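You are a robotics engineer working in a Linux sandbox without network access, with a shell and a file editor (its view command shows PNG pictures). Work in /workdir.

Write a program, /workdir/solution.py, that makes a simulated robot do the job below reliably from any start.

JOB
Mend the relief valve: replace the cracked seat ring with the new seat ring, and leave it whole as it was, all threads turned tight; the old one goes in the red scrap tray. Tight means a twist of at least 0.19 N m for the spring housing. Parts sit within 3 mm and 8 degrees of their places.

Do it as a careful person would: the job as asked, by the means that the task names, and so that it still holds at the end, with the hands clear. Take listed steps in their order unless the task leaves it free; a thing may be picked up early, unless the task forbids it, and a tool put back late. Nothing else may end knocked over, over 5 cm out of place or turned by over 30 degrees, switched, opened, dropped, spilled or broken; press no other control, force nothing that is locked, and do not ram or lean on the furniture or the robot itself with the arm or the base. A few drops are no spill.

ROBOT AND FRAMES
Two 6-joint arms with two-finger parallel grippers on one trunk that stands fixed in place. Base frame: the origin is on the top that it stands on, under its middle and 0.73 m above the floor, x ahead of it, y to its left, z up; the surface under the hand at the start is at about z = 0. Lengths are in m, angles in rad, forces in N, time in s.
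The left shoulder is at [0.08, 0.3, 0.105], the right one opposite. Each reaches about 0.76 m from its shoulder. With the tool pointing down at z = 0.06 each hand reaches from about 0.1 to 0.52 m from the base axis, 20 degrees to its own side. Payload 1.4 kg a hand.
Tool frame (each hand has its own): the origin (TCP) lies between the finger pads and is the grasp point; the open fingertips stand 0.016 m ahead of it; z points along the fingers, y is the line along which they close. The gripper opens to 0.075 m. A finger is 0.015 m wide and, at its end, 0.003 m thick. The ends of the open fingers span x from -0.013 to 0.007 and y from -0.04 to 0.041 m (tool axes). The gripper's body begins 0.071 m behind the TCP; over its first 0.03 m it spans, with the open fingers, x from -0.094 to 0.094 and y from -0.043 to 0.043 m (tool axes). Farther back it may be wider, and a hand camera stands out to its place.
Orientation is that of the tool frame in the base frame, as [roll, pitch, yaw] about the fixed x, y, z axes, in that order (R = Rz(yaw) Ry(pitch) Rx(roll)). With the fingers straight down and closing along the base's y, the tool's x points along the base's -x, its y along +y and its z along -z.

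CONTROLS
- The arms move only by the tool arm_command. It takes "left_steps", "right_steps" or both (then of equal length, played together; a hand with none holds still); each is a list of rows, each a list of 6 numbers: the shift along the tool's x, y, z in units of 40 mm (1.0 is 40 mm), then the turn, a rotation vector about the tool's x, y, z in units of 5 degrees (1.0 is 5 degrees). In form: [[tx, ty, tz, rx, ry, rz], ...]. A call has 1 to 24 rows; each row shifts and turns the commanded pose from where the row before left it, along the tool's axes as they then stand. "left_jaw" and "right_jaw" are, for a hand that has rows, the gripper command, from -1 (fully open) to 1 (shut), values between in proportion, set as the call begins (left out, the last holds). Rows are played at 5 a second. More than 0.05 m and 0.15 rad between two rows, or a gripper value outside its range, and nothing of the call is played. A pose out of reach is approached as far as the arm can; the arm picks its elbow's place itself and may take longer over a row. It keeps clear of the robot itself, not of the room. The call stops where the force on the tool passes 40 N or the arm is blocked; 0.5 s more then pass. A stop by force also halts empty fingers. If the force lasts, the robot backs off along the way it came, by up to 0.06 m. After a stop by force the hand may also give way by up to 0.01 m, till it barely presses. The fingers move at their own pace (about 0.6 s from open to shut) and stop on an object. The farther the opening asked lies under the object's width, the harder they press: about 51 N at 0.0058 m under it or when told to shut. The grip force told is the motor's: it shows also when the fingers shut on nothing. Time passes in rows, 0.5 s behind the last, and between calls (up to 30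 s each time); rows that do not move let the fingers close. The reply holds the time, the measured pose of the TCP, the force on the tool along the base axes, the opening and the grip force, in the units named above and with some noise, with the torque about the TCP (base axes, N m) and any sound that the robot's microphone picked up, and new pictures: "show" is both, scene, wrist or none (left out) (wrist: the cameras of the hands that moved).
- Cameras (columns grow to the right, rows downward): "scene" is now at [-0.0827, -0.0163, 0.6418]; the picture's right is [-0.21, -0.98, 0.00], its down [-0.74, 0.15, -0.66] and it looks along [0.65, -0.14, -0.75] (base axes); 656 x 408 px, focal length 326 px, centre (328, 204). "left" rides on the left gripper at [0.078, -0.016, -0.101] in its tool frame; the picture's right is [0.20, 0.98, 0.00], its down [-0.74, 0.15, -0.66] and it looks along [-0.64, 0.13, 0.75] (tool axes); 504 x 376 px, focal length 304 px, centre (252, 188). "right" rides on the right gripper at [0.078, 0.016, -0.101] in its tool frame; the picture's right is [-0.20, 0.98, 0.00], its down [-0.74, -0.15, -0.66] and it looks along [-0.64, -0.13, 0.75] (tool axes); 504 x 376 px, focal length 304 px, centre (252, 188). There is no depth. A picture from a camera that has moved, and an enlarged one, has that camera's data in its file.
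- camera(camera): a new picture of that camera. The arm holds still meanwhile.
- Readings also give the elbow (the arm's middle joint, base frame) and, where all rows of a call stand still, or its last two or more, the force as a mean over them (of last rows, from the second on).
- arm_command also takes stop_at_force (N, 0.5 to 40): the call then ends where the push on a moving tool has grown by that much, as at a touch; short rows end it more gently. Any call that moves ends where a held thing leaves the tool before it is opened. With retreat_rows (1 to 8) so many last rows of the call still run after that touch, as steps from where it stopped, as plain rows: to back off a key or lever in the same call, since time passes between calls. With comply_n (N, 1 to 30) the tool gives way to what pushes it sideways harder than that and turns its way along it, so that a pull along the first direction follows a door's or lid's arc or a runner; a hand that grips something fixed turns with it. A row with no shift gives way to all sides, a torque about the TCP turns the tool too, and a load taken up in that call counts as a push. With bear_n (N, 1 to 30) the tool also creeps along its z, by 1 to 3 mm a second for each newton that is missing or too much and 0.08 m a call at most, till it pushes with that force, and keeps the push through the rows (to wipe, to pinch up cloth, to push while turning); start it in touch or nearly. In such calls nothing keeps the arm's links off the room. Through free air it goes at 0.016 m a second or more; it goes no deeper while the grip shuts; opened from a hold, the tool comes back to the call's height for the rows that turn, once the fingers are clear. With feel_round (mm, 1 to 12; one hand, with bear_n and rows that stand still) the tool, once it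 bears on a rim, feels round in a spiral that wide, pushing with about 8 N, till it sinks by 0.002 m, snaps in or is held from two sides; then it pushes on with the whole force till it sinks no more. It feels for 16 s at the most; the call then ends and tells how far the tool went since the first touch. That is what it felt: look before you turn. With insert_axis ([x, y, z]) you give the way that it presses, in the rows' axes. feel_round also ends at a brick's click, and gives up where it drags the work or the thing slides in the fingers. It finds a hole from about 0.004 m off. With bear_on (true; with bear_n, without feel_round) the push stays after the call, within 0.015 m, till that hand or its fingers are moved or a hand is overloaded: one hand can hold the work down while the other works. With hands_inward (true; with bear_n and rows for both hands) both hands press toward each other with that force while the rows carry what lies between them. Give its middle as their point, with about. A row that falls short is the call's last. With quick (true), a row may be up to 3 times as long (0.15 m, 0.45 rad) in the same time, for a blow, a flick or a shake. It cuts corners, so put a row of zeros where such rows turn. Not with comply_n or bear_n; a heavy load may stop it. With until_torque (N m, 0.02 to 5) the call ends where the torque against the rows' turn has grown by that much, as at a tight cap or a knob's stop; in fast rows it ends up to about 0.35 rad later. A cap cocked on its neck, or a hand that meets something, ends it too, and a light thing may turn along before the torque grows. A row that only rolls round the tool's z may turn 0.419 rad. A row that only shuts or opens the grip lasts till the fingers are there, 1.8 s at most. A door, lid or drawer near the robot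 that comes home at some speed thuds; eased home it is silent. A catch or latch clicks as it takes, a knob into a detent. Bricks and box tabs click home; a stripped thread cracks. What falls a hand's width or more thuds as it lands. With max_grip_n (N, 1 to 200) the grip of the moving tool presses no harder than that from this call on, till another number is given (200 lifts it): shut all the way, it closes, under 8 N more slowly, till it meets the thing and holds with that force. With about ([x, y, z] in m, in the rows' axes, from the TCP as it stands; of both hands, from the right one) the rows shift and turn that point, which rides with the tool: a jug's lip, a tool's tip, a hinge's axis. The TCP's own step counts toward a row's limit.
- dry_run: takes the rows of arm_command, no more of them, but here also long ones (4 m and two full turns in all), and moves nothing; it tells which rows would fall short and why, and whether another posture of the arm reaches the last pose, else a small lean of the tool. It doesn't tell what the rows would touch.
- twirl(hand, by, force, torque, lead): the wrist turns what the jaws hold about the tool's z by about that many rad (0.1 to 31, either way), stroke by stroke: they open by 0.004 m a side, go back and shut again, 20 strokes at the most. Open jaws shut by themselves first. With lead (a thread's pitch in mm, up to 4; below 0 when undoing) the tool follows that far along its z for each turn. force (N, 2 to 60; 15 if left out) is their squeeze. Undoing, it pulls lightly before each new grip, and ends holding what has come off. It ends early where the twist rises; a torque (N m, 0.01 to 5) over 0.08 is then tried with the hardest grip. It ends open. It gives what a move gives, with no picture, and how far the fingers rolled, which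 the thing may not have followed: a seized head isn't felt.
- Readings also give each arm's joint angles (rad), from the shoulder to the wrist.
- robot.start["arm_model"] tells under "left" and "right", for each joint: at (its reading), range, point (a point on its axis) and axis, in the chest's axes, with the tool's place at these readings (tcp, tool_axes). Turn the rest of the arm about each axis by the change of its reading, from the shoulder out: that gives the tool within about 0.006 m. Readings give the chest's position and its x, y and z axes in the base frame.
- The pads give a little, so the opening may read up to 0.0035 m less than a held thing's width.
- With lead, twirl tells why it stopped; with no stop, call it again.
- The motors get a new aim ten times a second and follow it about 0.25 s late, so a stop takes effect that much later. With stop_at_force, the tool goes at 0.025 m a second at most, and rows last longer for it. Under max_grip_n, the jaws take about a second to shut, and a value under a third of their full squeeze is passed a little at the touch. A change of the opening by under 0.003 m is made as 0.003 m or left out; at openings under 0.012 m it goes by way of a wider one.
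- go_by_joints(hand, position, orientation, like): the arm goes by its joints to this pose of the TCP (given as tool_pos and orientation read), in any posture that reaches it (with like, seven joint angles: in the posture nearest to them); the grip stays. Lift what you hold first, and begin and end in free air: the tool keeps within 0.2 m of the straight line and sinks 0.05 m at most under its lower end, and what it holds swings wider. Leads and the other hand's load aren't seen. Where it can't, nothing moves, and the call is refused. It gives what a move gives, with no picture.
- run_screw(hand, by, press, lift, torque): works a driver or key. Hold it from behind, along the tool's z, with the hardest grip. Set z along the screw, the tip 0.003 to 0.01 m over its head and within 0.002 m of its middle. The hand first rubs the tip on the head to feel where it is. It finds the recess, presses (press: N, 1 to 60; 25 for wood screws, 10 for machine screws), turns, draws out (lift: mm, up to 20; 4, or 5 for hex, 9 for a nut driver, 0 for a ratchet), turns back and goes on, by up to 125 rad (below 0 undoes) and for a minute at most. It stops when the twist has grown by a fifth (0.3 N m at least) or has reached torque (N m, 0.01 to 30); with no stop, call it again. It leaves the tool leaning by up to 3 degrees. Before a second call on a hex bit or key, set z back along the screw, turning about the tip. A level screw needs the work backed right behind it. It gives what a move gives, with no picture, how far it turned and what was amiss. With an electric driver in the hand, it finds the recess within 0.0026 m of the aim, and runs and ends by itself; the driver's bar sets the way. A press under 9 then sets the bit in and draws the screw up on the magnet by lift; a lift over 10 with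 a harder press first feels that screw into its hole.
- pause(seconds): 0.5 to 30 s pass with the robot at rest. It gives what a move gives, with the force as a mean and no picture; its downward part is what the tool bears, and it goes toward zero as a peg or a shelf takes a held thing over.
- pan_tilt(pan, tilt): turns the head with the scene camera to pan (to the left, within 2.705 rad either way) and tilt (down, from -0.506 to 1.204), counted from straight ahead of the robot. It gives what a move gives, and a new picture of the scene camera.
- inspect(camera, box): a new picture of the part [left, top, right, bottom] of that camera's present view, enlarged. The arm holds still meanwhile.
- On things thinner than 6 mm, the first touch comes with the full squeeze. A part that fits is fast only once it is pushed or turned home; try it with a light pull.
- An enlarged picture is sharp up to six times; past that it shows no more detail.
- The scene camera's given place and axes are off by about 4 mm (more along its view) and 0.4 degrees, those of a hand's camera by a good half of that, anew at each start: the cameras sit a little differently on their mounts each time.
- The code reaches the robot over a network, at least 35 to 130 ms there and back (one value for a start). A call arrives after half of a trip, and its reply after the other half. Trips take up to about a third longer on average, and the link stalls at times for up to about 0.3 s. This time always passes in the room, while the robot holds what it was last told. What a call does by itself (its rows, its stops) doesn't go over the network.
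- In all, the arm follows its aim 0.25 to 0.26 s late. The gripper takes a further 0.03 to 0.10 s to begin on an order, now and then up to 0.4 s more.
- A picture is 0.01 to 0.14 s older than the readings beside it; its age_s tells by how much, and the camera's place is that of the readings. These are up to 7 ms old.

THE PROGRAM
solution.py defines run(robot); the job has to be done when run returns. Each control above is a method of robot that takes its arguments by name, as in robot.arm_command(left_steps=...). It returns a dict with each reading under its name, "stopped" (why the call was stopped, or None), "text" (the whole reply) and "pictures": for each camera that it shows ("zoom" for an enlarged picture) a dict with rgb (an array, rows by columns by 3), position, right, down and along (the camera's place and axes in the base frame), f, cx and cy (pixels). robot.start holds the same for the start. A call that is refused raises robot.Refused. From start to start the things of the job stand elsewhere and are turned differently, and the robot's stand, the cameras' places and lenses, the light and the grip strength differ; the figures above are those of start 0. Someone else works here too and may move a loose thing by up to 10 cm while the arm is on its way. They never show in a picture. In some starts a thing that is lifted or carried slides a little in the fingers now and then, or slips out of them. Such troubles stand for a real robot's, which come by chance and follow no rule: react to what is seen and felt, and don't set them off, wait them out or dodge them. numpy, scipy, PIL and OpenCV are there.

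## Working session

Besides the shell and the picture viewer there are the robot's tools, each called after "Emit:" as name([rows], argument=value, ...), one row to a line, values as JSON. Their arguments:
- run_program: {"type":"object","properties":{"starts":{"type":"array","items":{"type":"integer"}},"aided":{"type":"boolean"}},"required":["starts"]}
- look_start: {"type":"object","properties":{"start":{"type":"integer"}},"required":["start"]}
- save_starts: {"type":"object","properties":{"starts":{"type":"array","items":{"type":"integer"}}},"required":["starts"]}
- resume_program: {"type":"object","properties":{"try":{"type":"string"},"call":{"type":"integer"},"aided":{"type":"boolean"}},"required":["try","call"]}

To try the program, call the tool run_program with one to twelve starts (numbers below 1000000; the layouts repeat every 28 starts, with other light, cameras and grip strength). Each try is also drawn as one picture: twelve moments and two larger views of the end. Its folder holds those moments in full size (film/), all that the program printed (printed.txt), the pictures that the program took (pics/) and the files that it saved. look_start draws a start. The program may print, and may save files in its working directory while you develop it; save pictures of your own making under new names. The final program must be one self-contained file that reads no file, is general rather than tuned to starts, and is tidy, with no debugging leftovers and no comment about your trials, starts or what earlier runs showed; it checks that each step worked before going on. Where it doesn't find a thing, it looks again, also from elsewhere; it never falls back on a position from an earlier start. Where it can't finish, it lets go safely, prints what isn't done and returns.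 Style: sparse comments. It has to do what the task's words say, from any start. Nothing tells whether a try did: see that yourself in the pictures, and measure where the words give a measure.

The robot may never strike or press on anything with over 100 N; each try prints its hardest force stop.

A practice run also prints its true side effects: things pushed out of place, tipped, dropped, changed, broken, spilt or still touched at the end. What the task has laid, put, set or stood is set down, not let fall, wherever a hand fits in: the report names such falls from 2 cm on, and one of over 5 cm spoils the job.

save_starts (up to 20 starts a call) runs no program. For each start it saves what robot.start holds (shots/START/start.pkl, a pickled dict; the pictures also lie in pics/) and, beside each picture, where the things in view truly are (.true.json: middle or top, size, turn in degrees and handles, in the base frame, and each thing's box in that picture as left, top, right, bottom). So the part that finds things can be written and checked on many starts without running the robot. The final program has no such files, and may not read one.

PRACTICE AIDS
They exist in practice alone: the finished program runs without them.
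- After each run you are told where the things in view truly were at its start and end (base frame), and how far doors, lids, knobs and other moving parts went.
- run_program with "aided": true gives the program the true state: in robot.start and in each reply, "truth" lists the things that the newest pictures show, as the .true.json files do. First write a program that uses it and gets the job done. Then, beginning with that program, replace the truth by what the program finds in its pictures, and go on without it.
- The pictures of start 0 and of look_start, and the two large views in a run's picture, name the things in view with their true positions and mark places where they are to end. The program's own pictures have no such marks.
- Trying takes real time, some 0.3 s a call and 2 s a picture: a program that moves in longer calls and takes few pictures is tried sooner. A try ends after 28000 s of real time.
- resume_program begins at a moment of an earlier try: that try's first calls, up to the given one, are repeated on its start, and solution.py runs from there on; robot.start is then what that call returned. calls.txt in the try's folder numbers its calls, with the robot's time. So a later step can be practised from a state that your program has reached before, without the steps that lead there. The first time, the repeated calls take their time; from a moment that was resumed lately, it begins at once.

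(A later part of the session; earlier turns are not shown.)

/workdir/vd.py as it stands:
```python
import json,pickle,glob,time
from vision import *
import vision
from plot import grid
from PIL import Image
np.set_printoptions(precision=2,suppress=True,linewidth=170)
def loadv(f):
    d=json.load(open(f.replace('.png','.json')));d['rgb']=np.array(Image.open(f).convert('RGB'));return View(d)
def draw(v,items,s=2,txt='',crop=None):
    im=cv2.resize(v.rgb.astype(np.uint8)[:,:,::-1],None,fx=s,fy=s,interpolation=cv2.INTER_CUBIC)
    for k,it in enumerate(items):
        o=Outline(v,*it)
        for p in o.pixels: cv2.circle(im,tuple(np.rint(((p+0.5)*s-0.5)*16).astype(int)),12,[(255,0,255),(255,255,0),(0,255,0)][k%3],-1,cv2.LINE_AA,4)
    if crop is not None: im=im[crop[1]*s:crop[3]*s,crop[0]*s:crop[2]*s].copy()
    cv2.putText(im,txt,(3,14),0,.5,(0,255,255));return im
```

```bash
cd /workdir && cat vision.py
```

```text
from motion import *

ANY, MAT, BRASS, RED, WHITE, DARK, BLUE = range(7)
CUES = np.array([[0, 0, 0], [-1, 1, 0], [0.3, 0.3, -0.7], [0.8, -0.8, 0], [0.5, -0.5, 0.6],
                 [-0.2, -0.2, -0.2], [-0.7, 0, 0.7]], np.float32)


class View:
    def __init__(self, picture):
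        axes = np.column_stack([picture[k] for k in ("right", "down", "along")])
        self.pose = frame(picture["position"], Rotation.from_matrix(axes).as_matrix())
        self.f, self.centre = picture["f"], np.array([picture["cx"], picture["cy"]]) - 0.5
        self.rgb = np.asarray(picture["rgb"], np.float32)
        self.size = np.array(self.rgb.shape[1::-1])

    @property
    def eye(self):
        return self.pose[:3, 3]

    def project(self, points):
        local = (points - self.eye) @ self.pose[:3, :3]
        return self.centre + self.f * local[..., :2] / np.maximum(local[..., 2:], 1e-3)

    def hit(self, pixels, z):
        xy = (np.asarray(pixels, float) - self.centre) / self.f
        rays = np.concatenate([xy, np.ones_like(xy[..., :1])], -1) @ self.pose[:3, :3].T
        return self.eye + rays * (z - self.eye[2]) / np.minimum(rays[..., 2:], -1e-3)

    def shows(self, pixels, margin=2):
        return ((pixels >= margin) & (pixels <= self.size - 1 - margin)).all(-1)


def hidden(points, eye, solids):
    """Which points a stack of coaxial cylinders (radius, low, high) hides from the eye."""
    out = np.zeros(len(points), bool)
    ray = eye - points
    for radius, low, high in solids:
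        ends = (np.array([low + 2e-4, high - 2e-4]) - points[:, 2:]) / (ray[:, 2:] + 1e-9)
        first, last = np.clip(ends.min(1), 0, 1), np.clip(ends.max(1), 0, 1)
        nearest = np.clip(-(points[:, :2] * ray[:, :2]).sum(1) / (ray[:, :2] ** 2).sum(1), first, last)
        gap = np.linalg.norm(points[:, :2] + nearest[:, None] * ray[:, :2], axis=1)
        out |= (last > first) & (gap < radius - 2e-4)
    return out


class Shape:
    """A turned part as seen: its edges as points, tangents, inward directions and colour cues."""

    def __init__(self, solids=(), walls=(), rims=(), lines=None):
        self.solids, self.walls, self.rims, self.lines = list(solids), list(walls), list(rims), lines

    def topped(self, other, z):
        return Shape(self.solids + [(r, a + z, b + z) for r, a, b in other.solids],
                     self.walls + [(r, a + z, b + z, cue) for r, a, b, cue in other.walls],
                     self.rims + [(r, a + z, *rest) for r, a, *rest in other.rims], self.lines)

    def edges(self, eye):
        parts = list(self.lines(eye)) if self.lines else []
        facing, distance = np.arctan2(eye[1], eye[0]), np.hypot(*eye[:2])
        for radius, low, high, cue in self.walls:
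            for side in (-1, 1):
                angle = facing + side * np.arccos(min(radius / distance, 1.0))
                out = np.array([np.cos(angle), np.sin(angle), 0])
                heights = np.linspace(low, high, int((high - low) / 0.0015) + 3)[1:-1, None]
                parts.append((radius * out + heights * UP, UP, -out, cue))
        for radius, z, inward, span, cue in self.rims:
            angles = facing + np.radians(np.linspace(*span, int(radius * (span[1] - span[0]) / 0.09) + 2))
            out = np.column_stack([np.cos(angles), np.sin(angles), 0 * angles])
            parts.append((radius * out + z * UP, np.cross(UP, out), inward[0] * out + inward[1] * UP, cue))
        points, tangents, inward = (np.vstack([np.broadcast_to(p[k], p[0].shape) for p in parts]) for k in range(3))
        cues = np.concatenate([np.full(len(p[0]), p[3]) for p in parts])
        self.tags = np.concatenate([np.full(len(p[0]), i) for i, p in enumerate(parts)])
        seen = ~hidden(points, eye, self.solids)
        self.tags = self.tags[seen]
        return points[seen], tangents[seen], inward[seen], cues[seen]


def plate_outline(eye):
    half, bevel = np.array([0.045, 0.06, 0.006]) - PLATE_BEVEL, PLATE_BEVEL
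    for axis in (0, 1):
        for side in (-1, 1):
            out, along = side * np.eye(3)[axis], np.eye(3)[1 - axis]
            near = eye @ out > half[axis] + bevel
            core = half[axis] * out + (0.006 + (-1 if near else 1) * half[2]) * UP
            normal = np.cross(along, eye - core)
            normal *= np.sign(normal @ (out - UP if near else out + UP)) / np.linalg.norm(normal)
            spots = np.linspace(-1, 1, 40)[:, None] * (half[1 - axis] - 0.003)
            yield core + bevel * normal + spots * along, along, normal, MAT


PLATE_BEVEL = 0.002
NEAR, ALL, FAR = (-75, 75), (-178, 178), (95, 265)
IN, OUT, ABOVE, BELOW = (-1, 0), (1, 0), (0, 1), (0, -1)


class Outline:
    """The edges of a shape at a pose, as one view should show them."""

    def __init__(self, view, shape, pose, blockers=()):
        inverse = np.linalg.inv(pose)
        points, tangents, inward, cues = shape.edges(apply(inverse, view.eye))
        points, tangents, inward = apply(pose, points), tangents @ pose[:3, :3].T, inward @ pose[:3, :3].T
        pixels = view.project(points)
        keep = view.shows(pixels)
        for blocker in blockers:
            keep &= ~blocker(points, view.eye)
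        points, tangents, inward, self.cues, self.pixels = (a[keep] for a in (points, tangents, inward, cues, pixels))
        self.tags, self.points = shape.tags[keep], points
        slopes = np.stack([view.project(points + 1e-5 * e) - self.pixels for e in np.eye(3)], -1) / 1e-5
        along = np.einsum("nij,nj->ni", slopes, tangents)
        self.along = along / (np.linalg.norm(along, axis=1, keepdims=True) + 1e-9)
        across = self.along[:, ::-1] * [1, -1]
        self.across = across * np.where(np.einsum("ni,nij,nj->n", across, slopes, inward) < 0, -1, 1)[:, None]
        lever = points - pose[:3, 3]
        self.shift, self.slide = (np.hstack([g, np.cross(lever, g)]) for g in (
            np.einsum("ni,nij->nj", d, slopes) for d in (self.across, self.along)))
        self.view = view

    def response(self, cell, reach, width):
        """Edge strength on a small grid round each point; the first axis runs across the edge."""
        rgb = cv2.GaussianBlur(self.view.rgb, (0, 0), max(0.6 * cell, 0.7))
        a, b = np.arange(-reach - 1, reach + 2) * cell, np.arange(-width, width + 1) * cell
        at = (self.pixels[:, None, None] + a[:, None, None] * self.across[:, None, None]
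              + b[:, None] * self.along[:, None, None]).astype(np.float32)
        flat = at.reshape(len(at), -1, 2)
        patch = cv2.remap(rgb, flat, None, cv2.INTER_LINEAR, borderMode=cv2.BORDER_REPLICATE).reshape(*at.shape[:3], 3)
        step = (patch[:, 2:] - patch[:, :-2]) * (110 / self.view.rgb.mean())
        signed = np.maximum(np.einsum("nabc,nc->nab", step, CUES[self.cues]), 0)
        return np.where((self.cues == ANY)[:, None, None], 0.4 * np.linalg.norm(step, axis=-1), signed)


def search(view, shape, pose, spread, blockers=()):
    """Rough pose, from random trials within the spread (a matrix of twists, one a column)."""
    rng = np.random.default_rng(0)
    for scale in (1.0, 0.35):
        outline = Outline(view, shape, pose, blockers)
        if len(outline.cues) < 12:
            break
        shift, slide = outline.shift @ spread * scale, outline.slide @ spread * scale
        cell = max(np.median(np.sqrt((shift ** 2 + slide ** 2).sum(1))) * 2.4 / 22, 0.8)
        strength = outline.response(cell, 22, 22)
        strength = strength / (strength + 12) * np.where(outline.cues == ANY, 0.4, 1.0)[:, None, None]
        index = np.arange(len(shift))[:, None]
        trials = rng.normal(size=(spread.shape[1], 4000))
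        for blur, jitter in ((1.6, 0.25), (1.2, 0.15), (0.8, 0.08), (0.5, 0.04), (0.5, 0)):
            field = gaussian_filter(strength, (0, blur, 0))
            a, b = (np.clip(np.rint(g @ trials / cell).astype(int) + 22, 0, 44) for g in (shift, slide))
            score = field[index, a, b].mean(0) - 0.003 * (trials ** 2).sum(0)
            best = trials[:, np.argsort(-score)[:40]]
            trials = np.hstack([best, np.repeat(best, 40, 1) + jitter * rng.normal(size=(len(best), 1600))])
        pose = nudged(pose, spread @ best[:, 0] * scale)
    return pose


def refine(views, shape, pose, prior, spread, blockers=()):
    """Pose fitted to the nearest edges, and the share of the outline that lies on one."""
    unspread = np.linalg.pinv(spread)
    for widths in ((2.5, 1.8), (1.5, 1.0), (1.0, 0.8, 0.8)):
        outlines = [o for o in (Outline(v, shape, pose, blockers) for v in views) if len(o.cues)]
        if sum(len(o.cues) for o in outlines) < 12:
            return pose, 0.0, None
        strength = np.vstack([o.response(1.0, 8, 1).mean(2) for o in outlines])
        shift = np.vstack([o.shift for o in outlines]) @ spread
        before, peak, after = strength[:, :-2], strength[:, 1:-1], strength[:, 2:]
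        spots = np.arange(-7, 8) + np.clip(0.5 * (after - before) / np.maximum(2 * peak - before - after, 1e-6), -0.5, 0.5)
        worth = (peak > before) * (peak >= after) * peak ** 2 / (peak ** 2 + 25)
        strayed = unspread @ twist(prior, pose)
        step = np.zeros(spread.shape[1])
        for width in widths:
            for _ in range(3):
                pull = worth * np.exp(-0.5 * ((spots - (shift @ step)[:, None]) / width) ** 2)
                weight = pull.sum(1) / (pull.sum(1) + 0.15)
                goal = (pull * spots).sum(1) / (pull.sum(1) + 1e-9)
                pulled = shift.T * weight / 2.0 ** 2
                step = np.linalg.solve(pulled @ shift + np.eye(len(step)), pulled @ goal - strayed)
        pose = nudged(pose, spread @ step)
    refine.last = outlines, weight, goal - shift @ step, pull.sum(1)
    edges = np.vstack([o.shift for o in outlines])
    return pose, float((pull.sum(1) > 0.2).mean()), (edges.T * weight / 2.0 ** 2) @ edges


def loose(shift, tilt=0.0, turn=0.0):
    sizes = np.r_[np.broadcast_to(shift, 3), tilt, tilt, turn]
    return np.diag(sizes)[:, sizes > 0]


def fit(views, shape, pose, spread, blockers=()):
    return refine(views, shape, search(views[0], shape, pose, spread, blockers), pose, spread, blockers)


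def ring_shape(cue):
    return Shape(solids=[(0.0124, 0, 0.0115)], walls=[(0.0125, 0.001, 0.011, cue)],
                 rims=[(0.0125, 0.0005, ABOVE, NEAR, cue), (0.0123, 0.0116, IN, FAR, cue), (0.0072, 0.012, OUT, ALL, ANY)])


BODY = Shape(solids=[(0.0212, 0.012, 0.049)], walls=[(0.0213, 0.040, 0.049, BRASS)], lines=plate_outline)
BOSS = BODY.topped(Shape(solids=[(0.016, 0.05, 0.062)], walls=[(0.01696, 0.052, 0.060, ANY)],
                         rims=[(0.02144, 0.04927, ABOVE, NEAR, ANY), (0.01665, 0.05, ABOVE, NEAR, ANY),
                               (0.01613, 0.062, IN, ALL, ANY)]), 0)
HOUSING = Shape(solids=[(0.0212, 0, 0.012), (0.0203, 0.012, 0.067), (0.022, 0.067, 0.087)],
                walls=[(0.0213, 0.001, 0.011, BRASS), (0.0204, 0.018, 0.029, BRASS), (0.0207, 0.032, 0.051, RED),
                       (0.0204, 0.054, 0.061, BRASS), (0.0222, 0.069, 0.086, BRASS)],
                rims=[(0.0207, 0.0306, ABOVE, NEAR, RED), (0.0207, 0.0524, BELOW, NEAR, RED),
                      (0.020, 0.0913, IN, (115, 245), BRASS)])
STACK = Shape(solids=[(0.0139, 0, 0.0064), (0.0128, 0.007, 0.0124), (0.011, 0.013, 0.048), (0.0128, 0.048, 0.054)],
              walls=[(0.014, 0.0005, 0.006, ANY), (0.0129, 0.0075, 0.012, BRASS), (0.0115, 0.02, 0.044, BLUE),
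                     (0.013, 0.049, 0.054, DARK)],
              rims=[(0.014, -0.0002, ABOVE, NEAR, WHITE), (0.014, 0.0064, BELOW, NEAR, ANY),
                    (0.0129, 0.00704, ABOVE, NEAR, BRASS), (0.0129, 0.0124, BELOW, NEAR, ANY)])
NEW_RING, OLD_RING = ring_shape(WHITE), ring_shape(ANY)
SHOULDER, SEAT, SEAT_TOP, THREAD_START = 0.05, 0.062, 0.074, 0.056
CLOSED = BODY.topped(HOUSING, SHOULDER)

FINGER_EDGES = np.array([[[5, 0, 15.7], [-4.8, 0, 15.2]], [[-5.5, 0, 14.8], [-13.5, 0, 6.5]],
                         [[5.6, 3, 15.5], [5.55, 5.5, 1.8]], [[5.55, 5.5, 1.8], [3.8, 8.5, -7.1]]]) / 1000


def finger_shape(opening):
    def lines(eye):
        for side in (-1, 1):
            for k, (a, b) in enumerate((FINGER_EDGES + [0, opening / 2, 0]) * [1, side, 1]):
                yield np.linspace(a, b, 14)[1:-1], b - a, np.array([0, side if k < 2 else -side, 0]), DARK
    return Shape(lines=lines)


FINGER_HULL = np.array([[5, 0, 16], [-5, 0, 15.5], [5.6, 3, 16], [-5, 3, 15.5], [14, 0, -62], [14, 25, -62],
                        [-55, 0, -40], [-55, 0, -62], [-30, 25, -62]]) / 1000


def convex_blocker(corners):
    planes = ConvexHull(corners).equations

    def blocks(points, eye):
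        height, slope = points @ planes[:, :3].T + planes[:, 3], (eye - points) @ planes[:, :3].T + 1e-12
        cross = -height / slope
        return np.where(slope < 0, cross, 0).max(1) < np.where(slope > 0, cross, 1).min(1)
    return blocks


def shape_blocker(shape, pose):
    return lambda points, eye: hidden(apply(inv(pose), points), apply(inv(pose), eye), shape.solids)


def around(pose, radius, low, high):
    return apply(pose, [[radius * np.cos(a), radius * np.sin(a), z] for a in np.arange(8) * np.pi / 4 for z in (low, high)])


def take(robot, camera, lens, points=None):
    """A picture, enlarged round the given points."""
    if points is None:
        return View(robot.camera(camera=camera)["pictures"][camera])
    pixels = lens.project(points)
    low, high = np.clip(pixels.min(0), 0, lens.size), np.clip(pixels.max(0), 0, lens.size)
    size = lens.size * max(((high - low) / lens.size).max(), 1 / 6)
    low = np.clip((low + high - size) / 2, 0, lens.size - size)
    high = low + size
    return View(robot.inspect(camera=camera, box=[int(v) for v in (*low, *high)])["pictures"]["zoom"])


class Hand(Arm):
    """An arm with its camera; each sight of the valve corrects the model of the arm."""

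    def __init__(self, robot, name):
        super().__init__(robot, name)
        self.lens = View(robot.start["pictures"][name])
        self.mount = self.camera = inv(self.pose) @ self.lens.pose
        self.doubt = np.diag(np.r_[[0.03] * 6, 0.005, 0.005, 0.002] ** 2)
        self.sighted = self.q

    def look(self, points=None):
        self.lens.pose = self.pose @ self.camera
        view = take(self.robot, self.name, self.lens, points)
        self.agree(view.pose @ inv(self.mount))
        view.pose = self.pose @ self.camera
        return view

    def fingers(self):
        hull = FINGER_HULL + [0, self.opening / 2, 0]
        return [convex_blocker(apply(self.pose, hull * [1, side, 1])) for side in (-1, 1)]

    def find_fingers(self):
        reach = self.opening / 2 + 0.015
        view = self.look(apply(self.pose, [[0.008, y, z] for y in (-reach, reach) for z in (-0.015, 0.028)]))
        seen, support, _ = fit([view], finger_shape(self.opening), self.pose, loose(0.003))
        if support > 0.6:
            self.camera = inv(seen) @ view.pose
        return support > 0.6

    def slopes(self, point):
        T, J = self.forward(self.q)
        return np.vstack([np.hstack([J[:3] + np.cross(J[3:].T, point - T[:3, 3]).T, np.eye(3)]), np.pad(J[3:], ((0, 0), (0, 3)))])

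    def sight(self, view, shape, pose, blockers=()):
        """Corrects the arm's model, and the view with it, from a thing whose pose is known."""
        drift = 0.002 + 0.004 * min(np.abs(self.q - self.sighted).max(), 1.0)
        doubt = self.doubt + np.diag(np.r_[[drift] * 6, [0.0005] * 3] ** 2)
        G = self.slopes(pose[:3, 3])
        seen, support, knowledge = fit([view], shape, pose, np.linalg.cholesky(G @ doubt @ G.T), [*self.fingers(), *blockers])
        if support < 0.55:
            return False
        true = pose @ inv(seen) @ self.pose
        H = self.slopes(true[:3, 3])
        for _ in range(3):
            step = doubt @ H.T @ np.linalg.solve(H @ doubt @ H.T, twist(self.pose, true))
            self.offsets, self.shift = self.offsets + step[:6], self.shift + step[6:]
        self.doubt, self.sighted = inv(inv(doubt) + G.T @ knowledge @ G), self.q
        view.pose = self.pose @ self.camera
        return True


class Bench:
    """One view of the table, sorted by colour and laid out flat."""
    CELL, CORNER = 0.002, np.array([-0.02, -0.62])
    PLACES = np.stack(np.mgrid[:360, :700], -1) * CELL + CORNER

    def __init__(self, view):
        self.view = view
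        rgb = cv2.GaussianBlur(view.rgb, (0, 0), 0.8) + 6
        green = (rgb[..., 1] > 1.07 * rgb[..., 0]) & (rgb[..., 1] > 1.04 * rgb[..., 2]) & (rgb[..., 1] > 50)
        tone = np.log(rgb / (np.median(rgb[green], 0) if green.mean() > 0.01 else rgb.mean() * np.array([0.9, 1.1, 0.92])))
        light = tone[..., 1]
        warm, cool = tone[..., 0] - light, tone[..., 2] - light
        self.mat = (np.abs(warm) < 0.075) & (np.abs(cool) < 0.09) & (light > -0.9) & (light < 0.35)
        self.red = (warm > 0.75) & (cool > -0.35)
        self.brass = (warm > 0.25) & (cool < -0.3)
        self.pale = (warm > 0.09) & (warm < 0.35) & (cool > -0.1) & (light > -0.1)
        self.brown = (warm > 0.35) & (warm < 0.8) & (cool > -0.3) & (light < -0.25)

    def flat(self, mask, z, nearer=0.0):
        toward = self.view.eye[:2] - self.PLACES
        places = self.PLACES + nearer * toward / (norm(toward, axis=-1, keepdims=True) + 1e-9)
        pixels = self.view.project(np.dstack([places, np.full(places.shape[:2], z)]))
        return cv2.remap(mask.astype(np.float32), pixels.astype(np.float32), None, cv2.INTER_LINEAR)

    def share(self, layer, inner, outer):
        n = int(outer / self.CELL)
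        distance = np.hypot(*np.mgrid[-n:n + 1, -n:n + 1]) * self.CELL
        kernel = ((distance >= inner) & (distance <= outer)).astype(np.float32)
        return cv2.filter2D(layer, -1, kernel / kernel.sum())

    def peaks(self, score, least, z):
        for _ in range(4):
            best = np.unravel_index(score.argmax(), score.shape)
            if score[best] < least:
                return
            yield frame([*self.PLACES[best], z])
            score = score * (norm(self.PLACES - self.PLACES[best], axis=-1) > 0.03)

    def housings(self, z):
        bands = [self.share(self.flat(mask, z + height, 0.02), 0, 0.008)
                 for mask, height in ((self.brass, 0.016), (self.red | self.pale, 0.041), (self.red, 0.041), (self.brass, 0.075))]
        return self.peaks(np.prod(bands, 0), 0.04, z)

    def rings(self, colour, z=0.0):
        ring, mat = self.flat(colour, z + 0.009), self.flat(self.mat, z + 0.006)
        score = self.share(ring, 0.006, 0.013) - self.share(ring, 0.02, 0.026)
        return self.peaks(score * self.share(mat, 0.02, 0.03), 0.1, z)

    def tray(self):
        red = self.flat(self.red, 0.035) * self.flat(self.red, 0.002)
        evidence = red - np.maximum(self.flat(self.mat, 0.035), self.flat(self.mat, 0.002))
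        grid, best = np.stack(np.mgrid[-42:43, -42:43], -1) * self.CELL, (0.25, None)
        for yaw in np.arange(18) * np.pi / 18:
            kernel = (np.abs(grid @ rot(yaw * UP)[:2, :2]) < [0.065, 0.05]).all(-1).astype(np.float32)
            score = cv2.filter2D(evidence, -1, kernel / kernel.sum())
            if score.max() > best[0]:
                best = score.max(), frame([*self.PLACES[score > score.max() - 0.005].mean(0), 0], rot(yaw * UP))
        return best[1]
```

```bash
cd /workdir && cat job.py
```

```text
from vision import *

HOUSING_AT, HOUSING_HOLD = (-0.002, 0, 0), 0.08
TIPS_AT = (0, 0, 0.012)
PITCH = 0.0015 / (2 * np.pi)
CLEAR = 0.19
HOUSING_WEIGHT, STACK_WEIGHT = 3.0, 1.0


def hand_spheres(hand, T, opening):
    half = opening / 2
    fingers = [[x, side * (half + y), z, r] for side in (-1, 1) for x, y, z, r in (
        (0, 0.0015, 0.011, 0.004), (-0.003, 0.004, 0, 0.008), (-0.009, 0.008, -0.022, 0.016), (-0.012, 0.013, -0.05, 0.026))]
    spheres = np.array(fingers + [[0, 0, -0.105, 0.043], [-0.06, 0, -0.105, 0.036], [0, 0, -0.17, 0.045],
                                  [*hand.camera[:3, 3], 0.025]])
    return apply(T, spheres[:, :3]), spheres[:, 3]


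class Repair:
    def __init__(self, robot):
        self.robot = robot
        self.hands = [Hand(robot, "left"), Hand(robot, "right")]
        self.valve_top, self.parked, self.ring = 0.15, None, None

    # Seeing the table

    def scene(self, points=None):
        return take(self.robot, "scene", self.lens, points)

    def find_valve(self):
        for pan, tilt in ((0.1, 0.95), (0.5, 0.9), (-0.4, 0.9), (0.1, 0.6)):
            self.lens = View(self.robot.pan_tilt(pan=pan, tilt=tilt)["pictures"]["scene"])
            for spot in Bench(self.lens).housings(SHOULDER):
                spot = raised(spot, -SHOULDER)
                view = self.scene(around(spot, 0.095, 0, 0.13))
                pose, support, _ = max((fit([view], CLOSED, nudged(spot, [0, 0, 0, 0, 0, yaw]), loose([0.006, 0.006, 0], 0, 0.25))
                                        for yaw in np.arange(4) * np.pi / 4), key=lambda found: found[1])
                if support > 0.7:
                    self.valve = pose
                    self.main, self.helper = sorted(self.hands, key=lambda hand: norm(hand.base - pose[:2, 3]))
                    return
        raise Trouble("the valve is not in sight")

    def survey(self, ring=None):
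        self.bench = bench = Bench(self.scene())
        free = bench.flat(bench.mat, 0) > 0.5
        for lying in ([] if ring is None else [ring, frame(bench.view.hit(bench.view.project(ring[:3, 3] + 0.012 * UP), 0))]):
            free |= norm(Bench.PLACES - lying[:2, 3], axis=-1) < 0.018
        free &= (np.abs((Bench.PLACES - self.valve[:2, 3]) @ self.valve[:2, :2]) > [0.045, 0.06]).any(-1)
        free = cv2.morphologyEx(free.astype(np.uint8), cv2.MORPH_CLOSE, np.ones((3, 3)))
        sheets = cv2.morphologyEx((bench.flat(bench.pale, 0) > 0.5).astype(np.uint8), cv2.MORPH_OPEN, np.ones((14, 14)))
        ahead = Bench.PLACES[..., 0] > self.valve[0, 3] + 0.05
        self.gaps = [(distance_transform_edt(free) * Bench.CELL, 0.04),
                     (distance_transform_edt(~(ahead & (sheets > 0))) * Bench.CELL, 0.2)]

    def room(self, hand, T, opening=0.075, skip=()):
        """Least distance between the hand at a pose and anything else."""
        centres, radii = hand_spheres(hand, T, opening)
        cells = np.clip((centres[:, :2] - Bench.CORNER) / Bench.CELL, 0, np.array(Bench.PLACES.shape[:2]) - 1).astype(int)
        columns = [(gap[cells[:, 0], cells[:, 1]], top) for gap, top in self.gaps]
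        posts = [(other.base, 0.075, 0.3) for other in self.hands] + [(np.zeros(2), 0.05, 0.6)]
        if "valve" not in skip:
            posts.append((self.valve[:2, 3], 0.024, self.valve_top))
        if self.parked is not None and "housing" not in skip:
            posts.append((self.parked[:2, 3], 0.024, 0.095))
        columns += [(np.maximum(norm(centres[:, :2] - at, axis=1) - radius, 0), top) for at, radius, top in posts]
        other = self.hands[hand is self.hands[0]]
        beside, sizes = hand_spheres(other, other.pose, other.opening)
        return min(*((np.hypot(gap, np.maximum(centres[:, 2] - top, 0)) - radii).min() for gap, top in columns),
                   (norm(centres[:, None] - beside, axis=-1) - sizes - radii[:, None]).min() - 0.02)

    def choose(self, hand, point, lean, poses, leans=(0,), turn=0.0, **room):
        """The best heading and lean for a set of poses at a point, and its merit (below 0: none will do)."""
        best = (-np.inf,)
        for change in leans:
            for swing in np.linspace(-1.6, 1.6, 17):
                heading = hand.bearing(point) + swing
                cost = 0.25 * abs(swing - turn) + abs(change)
                if 3 - cost < best[0]:
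                    continue
                merit = min(min(hand.solve(T)[1] / 0.05, self.room(hand, T, **room) / 0.008, 3) for T in poses(heading, lean + change))
                best = max(best, (merit - cost, merit, heading, lean + change))
        return best[2], best[3], best[1]

    # Moving about

    def travel(self, hand, goal, height=CLEAR, **options):
        high = [hand.reachable(raised(T, height - T[2, 3])) for T in (hand.pose, goal) if T[2, 3] < height - 0.01]
        self.check(hand.move(*high, goal, **options), hand)

    def check(self, done, hand):
        if not done:
            raise Trouble(f"the {hand.name} arm was stopped: {hand.reply['stopped']}")

    def stand_by(self, hand, lean=0.45, height=CLEAR):
        outward = np.sign(hand.base[1])
        bearing = outward * max(outward * hand.bearing(self.valve[:3, 3]) + 0.95, 0)
        place = [*(hand.base + 0.3 * np.array([np.cos(bearing), np.sin(bearing)])), height]
        self.travel(hand, tool(place, bearing, lean), height)

    def at_valve(self, z):
        return self.valve[:3, 3] + z * UP

    def prepare(self):
        for hand in self.hands:
            if not hand.find_fingers():
                self.stand_by(hand, 0.2)
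                hand.find_fingers()
            self.stand_by(hand)
        self.survey()
        self.ring = self.find_ring()
        for hand, turns in ((self.helper, (0.0, 0.4)), (self.main, (-0.7, 0.7, 0.0))):
            self.calibrate(hand, CLOSED, turns)
            if hand is self.helper:
                self.stand_by(hand)

    def calibrate(self, hand, shape, turns):
        def poses(heading, lean):
            return [tool(self.at_valve(0.02), heading, lean, (-0.05, 0, 0.19))]
        seen = 0
        for turn in (*turns, -0.4, 1.0):
            heading, lean, _ = self.choose(hand, self.at_valve(0), 0.35, poses, (0, -0.2, 0.2, 0.35), turn)
            self.travel(hand, poses(heading, lean)[0], 0.17)
            seen += hand.sight(hand.look(around(self.valve, 0.085, 0, 0.1)), shape, self.valve)
            if seen == len(turns):
                return
        if not seen:
            raise Trouble(f"the {hand.name} camera does not find the valve")

    def grip(self, hand, width, force):
        hand.jaws(0, force)
        if abs(hand.opening - width) > 0.0035:
            raise Trouble(f"the {hand.name} hand holds {hand.opening * 1000:.0f} mm, not {width * 1000:.0f} mm")

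    def touch_down(self, hand, goal):
        """Lowers the hand from just over the goal till what it holds is borne."""
        for depth in (0.007, 0.013):
            self.check(hand.move(raised(goal, -depth), step=0.004), hand)
            print("touch", twist(goal, hand.pose) * 1000)
            if hand.pose[2, 3] > goal[2, 3] - depth + 0.0035:
                break
        hand.load = 0
        hand.follow([hand.q])

    def see_held(self, hand, shape, view=None, shift=0.002, tilt=0.04):
        """Finds how the part lies between the fingers."""
        pose = hand.pose @ hand.held
        view = view or hand.look(around(pose, 0.03, -0.008, shape.solids[-1][2] + 0.005))
        spread = np.kron(np.eye(2), hand.pose[:3, :3]) @ np.diag([shift, 0.0005, shift, 0.008, tilt, 0.008])
        seen, support, _ = fit([view], shape, pose, spread, hand.fingers())
        if support > 0.5:
            hand.held = inv(hand.pose) @ seen
        print("held", hand.held[:3, 3] * 1000, "axis", hand.held[:3, 2])
        return support > 0.5

    # The spring housing

    def on_housing(self, foot, heading):
        return tool(self.at_valve(foot + HOUSING_HOLD), heading, self.housing_lean, HOUSING_AT)

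    def plan_strokes(self):
        hand = self.main

        def poses(heading, lean):
            return [tool(self.at_valve(z + HOUSING_HOLD), heading, lean, HOUSING_AT) for z in (SHOULDER, 0.15)]
        self.lift_heading, self.housing_lean, _ = self.choose(hand, self.at_valve(0), 0.45, poses, (0, 0.1, 0.2), skip=["valve"])
        self.sweep = []
        for way in (-1, 1):
            heading, q = self.lift_heading, None
            for _ in range(32):
                T = self.on_housing(THREAD_START, heading + way * 0.05)
                q, margin = hand.solve(T, q)
                if margin < 0.09 or self.room(hand, T, skip=["valve"]) < 0.01:
                    break
                heading += way * 0.05
            self.sweep.append(heading)

    def turn_to(self, heading, rise=0.0, turn=0.13, **options):
        """Swings the main hand round the valve's axis."""
        n = int(abs(heading - self.heading) / turn) + 1
        goals = [self.on_housing(self.foot + rise * s, self.heading + (heading - self.heading) * s) for s in np.arange(1, n + 1) / n]
        done = self.main.move(*goals, turn=1.0, **options)
        axis = self.main.pose[:3, 1]
        self.heading = heading + (np.arctan2(-axis[0], axis[1]) - heading + np.pi) % (2 * np.pi) - np.pi
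        self.foot += rise
        return done

    def reach_housing(self, heading):
        hand, self.heading = self.main, heading
        goal = self.on_housing(self.foot, heading)
        self.travel(hand, goal @ frame([0, 0, -0.05]), 0.17, jaw=0.075)
        shape = BODY.topped(HOUSING, self.foot)
        hand.sight(hand.look(around(self.valve, 0.08, 0, 0.14)), shape, self.valve)
        self.check(hand.move(goal), hand)

    def unscrew(self):
        hand, self.foot, angle = self.main, SHOULDER, 4.25 * 2 * np.pi
        self.plan_strokes()
        low, high = self.sweep
        self.reach_housing(self.lift_heading)
        for _ in range(5):
            strokes = int(np.ceil((angle - (self.lift_heading - low)) / (high - low)))
            for end in [high] * strokes + [self.lift_heading]:
                hand.jaws(0.075)
                self.check(self.turn_to(low), hand)
                hand.settle(self.on_housing(self.foot, low), 0.002)
                self.grip(hand, 0.044, 35)
                rise = min(PITCH * (end - low), THREAD_START - self.foot)
                self.check(self.turn_to(end, rise), hand)
            hand.jaws(0.075)
            hand.settle(self.on_housing(self.foot, self.lift_heading))
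            self.grip(hand, 0.044, 35)
            hand.held, hand.load = inv(hand.pose) @ frame(self.at_valve(self.foot)), HOUSING_WEIGHT
            self.see_held(hand, HOUSING, tilt=0.005)
            before = hand.pose
            hand.move(raised(before, 0.009), step=0.003)
            print("pull", twist(before, hand.pose) * 1000)
            if hand.pose[2, 3] - before[2, 3] > 0.004:
                return
            hand.load = 0
            hand.move(before)
            angle = np.pi
        raise Trouble("the spring housing does not come off")

    def carry(self, hand, part, **options):
        """The tool pose that sets the held part upright on a point, at the present heading."""
        now = hand.pose @ hand.held
        lean = np.cross(now[:3, 2], UP)
        return frame(part, rot(lean) @ now[:3, :3]) @ inv(hand.held)

    def free_spot(self, hand, lean, poses, keep_off, **room):
        places = Bench.PLACES[::5, ::5].reshape(-1, 2)
        gap = np.minimum(self.gaps[0][0][::5, ::5].ravel(), 0.07)
        for at, distance in keep_off:
            gap = np.minimum(gap, norm(places - at[:2], axis=1) - distance + 0.07)
        reach = norm(places - hand.base, axis=1)
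        score = gap - 0.1 * norm(places - self.valve[:2, 3], axis=1) - np.abs(reach - np.clip(reach, 0.27, 0.42))
        best = (-np.inf,)
        for _ in range(6):
            i = score.argmax()
            spot = np.r_[places[i], 0]
            heading, _, merit = self.choose(hand, spot, lean, lambda h, l: poses(spot, h, l), **room)
            best = max(best, (score[i] + 0.015 * merit, heading, *spot))
            score = np.where(norm(places - places[i], axis=1) < 0.04, -np.inf, score)
        return np.array(best[2:]), best[1]

    def park_housing(self):
        hand = self.main
        for foot in (0.085, 0.115, 0.148):
            self.check(hand.move(self.carry(hand, self.at_valve(foot)), step=0.008), hand)
        self.valve_top = 0.14
        keep_off = [(self.at_valve(0), 0.14)]
        for other in self.hands:
            toward = other.base - self.valve[:2, 3]
            keep_off.append((self.valve[:2, 3] + 0.13 * toward / norm(toward), 0.085))
        if self.ring is not None:
            keep_off.append((self.ring[:3, 3], 0.12))

        def poses(spot, heading, lean):
            return [tool(spot + (HOUSING_HOLD + z) * UP, heading, lean, HOUSING_AT) for z in (0, 0.13)]
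        spot, heading = self.free_spot(hand, self.housing_lean, poses, keep_off)
        print("park", spot, heading - hand.bearing(spot))
        goal, above = poses(spot, heading, self.housing_lean)
        self.check(hand.move(raised(above, 0.012), raised(goal, 0.015)), hand)
        self.see_held(hand, HOUSING)
        self.touch_down(hand, self.carry(hand, spot))
        self.parked, self.parked_heading = frame(apply(hand.pose, hand.held[:3, 3]) * [1, 1, 0]), heading
        hand.jaws(0.075)
        self.check(hand.move(goal @ frame([0, 0, -0.05])), hand)
        pose, support, _ = fit([hand.look(around(self.parked, 0.04, 0, 0.1))], HOUSING, self.parked, loose(0.003), hand.fingers())
        print("parked", support, twist(self.parked, pose) * 1000)
        self.parked = frame(pose[:3, 3] * [1, 1, 0])
        self.stand_by(hand)

    # The inner parts

    def sight_boss(self, hand, blockers=()):
        view = hand.look(around(self.valve, 0.05, 0.01, 0.085))
        hand.sight(view, BOSS, self.valve, blockers)
        return view

    def take_from_valve(self, hand, shape, z, hold, width, lean, blockers):
        point = self.at_valve(z + hold)

        def poses(heading, lean):
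            T = tool(point, heading, lean, TIPS_AT)
            return [T, raised(T, 0.035), T @ frame([0, 0, -0.05])]
        heading, lean, merit = self.choose(hand, point, lean, poses, (0, 0.15, -0.15), opening=0.05, skip=["valve"])
        print("take", heading - hand.bearing(point), lean, merit)
        goal, _, before = poses(heading, lean)
        self.travel(hand, before, 0.17, jaw=0.05)
        self.sight_boss(hand, blockers)
        self.check(hand.move(raised(goal, 0.004)), hand)
        self.sight_boss(hand, blockers)
        hand.move(goal)
        hand.inch(TIPS_AT, point, 0.0005)
        self.grip(hand, width, 18)
        view = self.sight_boss(hand, blockers)
        hand.held = inv(hand.pose) @ frame(self.at_valve(z))
        self.see_held(hand, shape, shift=0.0005, tilt=0.01)

    def lift_stack(self):
        hand = self.helper
        self.survey()
        blockers = [shape_blocker(OLD_RING.topped(STACK, 0.012), frame(self.at_valve(SEAT)))]
        self.take_from_valve(hand, STACK, SEAT_TOP, 0.0032, 0.027, 0.6, blockers)
        self.stack_pose, hand.load = hand.pose, STACK_WEIGHT
        self.check(hand.move(raised(hand.pose, 0.03), step=0.006), hand)
        self.valve_top = SEAT_TOP
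        self.see_held(hand, STACK)
        self.stand_by(hand, 0.6, 0.14)

    def scrap_old_ring(self):
        hand = self.main
        self.survey()
        tray = self.bench.tray()
        self.take_from_valve(hand, OLD_RING, SEAT, 0.008, 0.0245, 0.3, [shape_blocker(OLD_RING, frame(self.at_valve(SEAT)))])
        self.check(hand.move(raised(hand.pose, 0.025), step=0.006), hand)
        self.valve_top = SEAT

        def poses(heading, lean):
            return [tool(tray[:3, 3] + z * UP, heading, lean, TIPS_AT) for z in (0.055, 0.08)]
        heading, lean, merit = self.choose(hand, tray[:3, 3], 0.3, poses, (0, 0.15, 0.3), opening=0.04)
        print("tray", tray[:3, 3], heading - hand.bearing(tray[:3, 3]), lean, merit)
        self.travel(hand, poses(heading, lean)[1], 0.135)
        seen = Bench(hand.look()).tray()
        print("tray seen", None if seen is None else twist(tray, seen) * 1000)
        goal = tool(tray[:3, 3] + 0.012 * UP, heading, lean, TIPS_AT)
        self.check(hand.move(raised(goal, 0.012)), hand)
        self.touch_down(hand, goal)
        hand.jaws(0.04)
        self.check(hand.move(raised(goal, 0.05)), hand)
        self.stand_by(hand, height=0.135)

    def pick_new_ring(self):
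        hand = self.main
        ring = self.find_ring()
        self.survey(ring)

        def poses(heading, lean):
            T = tool(ring[:3, 3] + 0.0075 * UP, heading, lean, TIPS_AT)
            return [T, T @ frame([0, 0, -0.025]), T @ frame([0, 0, -0.07])]
        heading, lean, merit = self.choose(hand, ring[:3, 3], 0.3, poses, (0, 0.15, -0.15, 0.3), opening=0.042)
        print("pick", ring[:3, 3], heading - hand.bearing(ring[:3, 3]), lean, merit)
        self.travel(hand, poses(heading, lean)[2], 0.135, jaw=0.042)
        for stage, doubt in ((1, 0.004), (0, 0.0015)):
            view = hand.look(around(ring, 0.02 + 3 * doubt, 0, 0.012))
            ring, support, _ = fit([view], NEW_RING, ring, loose([doubt, doubt, 0.0015]), hand.fingers())
            self.check(hand.move(poses(heading, lean)[stage], step=0.01), hand)
        hand.inch(TIPS_AT, ring[:3, 3] + 0.0075 * UP, 0.0006)
        ring, support, _ = fit([hand.look(around(ring, 0.025, 0, 0.012))], NEW_RING, ring, loose(0.001), hand.fingers())
        hand.held = inv(hand.pose) @ ring
        hand.held[1, 3] = 0
        self.grip(hand, 0.0245, 18)
        self.check(hand.move(raised(hand.pose, 0.02), step=0.01), hand)
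        self.see_held(hand, NEW_RING, tilt=0.02)

    def seat(self, hand, shape, z, gap, blockers=()):
        """Sets the held part on the valve's axis, with its foot at z."""
        for attempt in range(3):
            self.check(hand.move(self.carry(hand, self.at_valve(z + gap)), step=0.006), hand)
            for _ in range(4):
                self.sight_boss(hand, [*blockers, shape_blocker(shape, hand.pose @ hand.held)])
                self.see_held(hand, shape, shift=0.001, tilt=0.02)
                at = hand.held[:3, 3]
                slope = hand.point_slopes(at)[:, 1]
                target = self.at_valve(z) + gap * slope / slope[2]
                print("miss", (apply(hand.pose, at) - target) * 1000)
                if norm((apply(hand.pose, at) - target)[:2]) < 0.0006:
                    break
                hand.inch(at, target)
            self.check(hand.sink(at, apply(hand.pose, at)[2] - z + 0.005), hand)
            print("sunk", (apply(hand.pose, at) - self.at_valve(z)) * 1000)
            self.sight_boss(hand, [*blockers, shape_blocker(shape, hand.pose @ hand.held)])
            self.see_held(hand, shape, shift=0.001, tilt=0.02)
            miss = apply(hand.pose, hand.held[:3, 3]) - self.at_valve(z)
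            print("seated", miss * 1000)
            if miss[2] < 0.002:
                hand.load = 0
                hand.follow([hand.q])
                hand.jaws(0.05)
                return
        raise Trouble("does not seat")

    def seat_new_ring(self):
        hand = self.main
        lean = np.arccos(-hand.held[2, 2])
        point = self.at_valve(SEAT + 0.03)
        heading, _, merit = self.choose(hand, point, lean, lambda h, l: [tool(point + z * UP, h, l, TIPS_AT) for z in (0, -0.02)],
                                        opening=0.05, skip=["valve"])
        print("place", heading - hand.bearing(point), lean, merit)
        self.travel(hand, tool(point, heading, lean, TIPS_AT), 0.135)
        self.sight_boss(hand, [shape_blocker(NEW_RING, hand.pose @ hand.held)])
        self.seat(hand, NEW_RING, SEAT, 0.008)
        self.check(hand.move(hand.pose @ frame([0, 0, -0.04]), step=0.01), hand)
        blockers = [shape_blocker(NEW_RING, frame(self.at_valve(SEAT)))]
        view = self.sight_boss(hand, blockers)
        pose, support, _ = fit([view], NEW_RING, frame(self.at_valve(SEAT)), loose(0.002, 0.05), hand.fingers())
        self.valve_top = SEAT_TOP
        self.stand_by(hand, height=0.135)

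    def return_stack(self):
        hand = self.helper
        self.travel(hand, raised(self.stack_pose, 0.03), 0.14)
        blockers = [shape_blocker(NEW_RING, frame(self.at_valve(SEAT)))]
        self.see_held(hand, STACK)
        self.sight_boss(hand, [*blockers, shape_blocker(STACK, hand.pose @ hand.held)])
        self.seat(hand, STACK, SEAT_TOP, 0.009, blockers)
        self.check(hand.move(hand.pose @ frame([0, 0, -0.06]), step=0.01), hand)
        view = self.sight_boss(hand, blockers)
        pose, support, _ = fit([view], STACK, frame(self.at_valve(SEAT_TOP)), loose(0.002, 0.05), hand.fingers())
        self.valve_top = 0.14
        self.stand_by(hand)

    def find_ring(self, shape=NEW_RING):
        bench = Bench(self.scene())
        for spot in bench.rings(bench.pale if shape is NEW_RING else bench.brown):
            pose, support, _ = fit([self.scene(around(spot, 0.03, 0, 0.012))], shape, spot, loose([0.003, 0.003, 0]))
            if support > 0.7:
                return pose

    STEPS = ("find_valve", "prepare", "unscrew", "park_housing", "lift_stack", "scrap_old_ring", "pick_new_ring",
             "seat_new_ring", "return_stack")
```

```bash
cd /workdir && cat harness.py ov.py mot.py; ls runs | tail -20
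```

```text
import sys,pickle,os,time,json,traceback,builtins
import numpy as np,cv2
import motion,vision,job
from vd import draw
np.set_printoptions(precision=2,suppress=True,linewidth=170)
class Proxy:
    def __init__(s,robot,start=None):
        s._r=robot;s.n=0;s.start=start or robot.start;s.Refused=robot.Refused;s.t=0;s.truth={}
    def __getattr__(s,k):
        f=getattr(s._r,k)
        def g(**kw):
            r=f(**kw);s.n+=1;s.t=r.get('time',s.t);s.last=r
            for t in r.get('truth',[]) or []: s.truth[t['name']]=t
            if r.get('stopped'): log('  STOP',k,r['stopped'])
            for l in r['text'].split('\n'):
                if 'sound' in l.lower() or 'heard' in l.lower(): log('  SOUND',l[:200])
            return r
        return g
R=None;LOG=None;MOT=[]
def log(*a):
    LOG.write('[%d %.0f] '%(R.n,R.t)+' '.join(str(x) for x in a)+'\n');LOG.flush()
def instrument():
    fit0=vision.fit;cnt=[0]
    def fit(views,shape,pose,spread,blockers=()):
        out=fit0(views,shape,pose,spread,blockers)
        who=sys._getframe(1).f_code.co_name
        if who=='sight': who=sys._getframe(2).f_code.co_name+'.s'
        d=motion.twist(pose,out[0])*1e3;cnt[0]+=1
        log('  fit%03d'%cnt[0],who,'sup %.2f'%out[1],d.round(1))
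        try: cv2.imwrite('ov/%03d.jpg'%cnt[0],draw(views[0],[(shape,out[0],blockers)],2,'%d %s %.2f'%(cnt[0],who,out[1])))
        except Exception as e: log('draw',e)
        pickle.dump(([(v.pose,v.f,v.centre) for v in views],pose,spread,out[0],R.n),open('ov/%03d.pkl'%cnt[0],'wb'))
        return out
    vision.fit=job.fit=fit
    send0=motion.Arm.send
    def send(s,aims,jaw=None,**o):
        q0,a0,sag=s.q.copy(),s.aim.copy(),s.load
        ok=send0(s,aims,jaw,**o)
        r=s.reply;h=s.name
        MOT.append(dict(h=h,n=R.n,q0=q0,a0=a0,aims=np.array(aims),q=s.q.copy(),sag=sag,free=(None if sys._getframe(1).f_code.co_name=='jaws' else sys._getframe(1).f_code.co_name=='follow'),op=s.opening,F=r[h+'_ft_force'],M=r[h+'_moment'],pose=s.pose,want=sys._getframe(1).f_locals.get('q',s.q)))
        return ok
    motion.Arm.send=send
    job.print=log;vision.print=log
def save(J,name):
    for o in (J,*J.hands): o.robot=None
    pickle.dump((J,R.n),open('cp_%s.pkl'%name,'wb'))
    for o in (J,*J.hands): o.robot=R
def main(robot,resume=None,until=None,extra=None):
    global R,LOG
    os.makedirs('ov',exist_ok=True);LOG=open('log.txt','w');R=Proxy(robot);instrument()
    steps=list(job.Repair.STEPS)
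    if resume:
        d,name=resume;J,R.n=pickle.load(open('/workdir/runs/%s/cp_%s.pkl'%(d,name),'rb'))
        for o in (J,*J.hands): o.robot=R
        steps=steps[steps.index(name)+1:]
    else: J=job.Repair(R)
    try:
        for st in steps:
            if until=='': break
            log('==',st);getattr(J,st)();save(J,st)
            if st==until: break
        if extra: extra(J,R,log)
    except Exception: log(traceback.format_exc());print(traceback.format_exc()[-600:])
    for h in J.hands: log(h.name,'offsets',h.offsets*1e3,'shift',h.shift*1e3)
    log('end');pickle.dump(MOT,open('mot.pkl','wb'))
import sys,glob,cv2,numpy as np
from plot import grid
def cell(f,w=500,h=380):
    im=cv2.imread(f);s=min(w/im.shape[1],h/im.shape[0]);im=cv2.resize(im,None,fx=s,fy=s,interpolation=cv2.INTER_AREA)
    o=np.zeros((h,w,3),np.uint8);o[:im.shape[0],:im.shape[1]]=im[:h,:w];cv2.putText(o,f.split('/')[1]+' '+f.split('/')[-1],(3,h-6),0,.45,(0,255,255));return o
fs=[]
for a in sys.argv[1:]:
    if ':' in a:
        d,ns=a.split(':');d=glob.glob('runs/'+d+'*')[0] if not glob.glob('runs/'+d) else 'runs/'+d
        for n in ns.split(','):
            lo,*hi=map(int,n.split('-'));fs+=[f for k in range(lo,(hi or [lo])[0]+1) for f in glob.glob('%s/ov/%03d.jpg'%(d,k))]
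    else: fs.append(a)
c=2 if len(fs)<=4 else 3 if len(fs)<=9 else 4
grid([cell(f,*{2:(900,680),3:(640,480),4:(480,365)}[c]) for f in fs],c,'tmp/m.png')
import sys,pickle,glob
from vd import *
np.set_printoptions(precision=1,suppress=True,linewidth=200,formatter={'float':lambda x:'%5.1f'%x})
d=glob.glob('runs/'+sys.argv[1]+'*')[0];lo,hi=(int(x) for x in sys.argv[2:4])
J,_=pickle.load(open(sorted(glob.glob(d+'/cp_*.pkl'))[0] if glob.glob(d+'/cp_*.pkl') else glob.glob('runs/019*/cp_prepare.pkl')[0],'rb'))
for m in pickle.load(open(d+'/mot.pkl','rb')):
    if not lo<=m['n']<=hi: continue
    h=J.hands[m['h']=='right']
    if m['free'] is None: print(m['n'],m['h'][0],'jaw %.1f'%(m['op']*1e3),'moved',twist(h.chain(m['q0'])[0],h.chain(m['q'])[0])*1e3,'F',m['F'],'Mz',m['M'][2]);continue
    print(m['n'],m['h'][0],'F' if m['free'] else 'c','%4.0f'%(np.abs(m['q']-m['q0']).max()*1e3),'qerr',(m['q']-m['want'])*1e3,'xyz',twist(h.chain(m['want'])[0],h.chain(m['q'])[0])[:3]*1e3,'lead',(m['aims'][-1]-m['q'])*1e3,'Fz',m['F'][2],'Mz',m['M'][2])
013_start0
013_start2
014_start2
015_start2
016_start5
017_start5
018_start0
018_start1
019_start0
019_start1
020_start1
020_start3
020_start6
021_start1
021_start3
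022_start2
023_start0
023_start1
023_start2
023_start6
```

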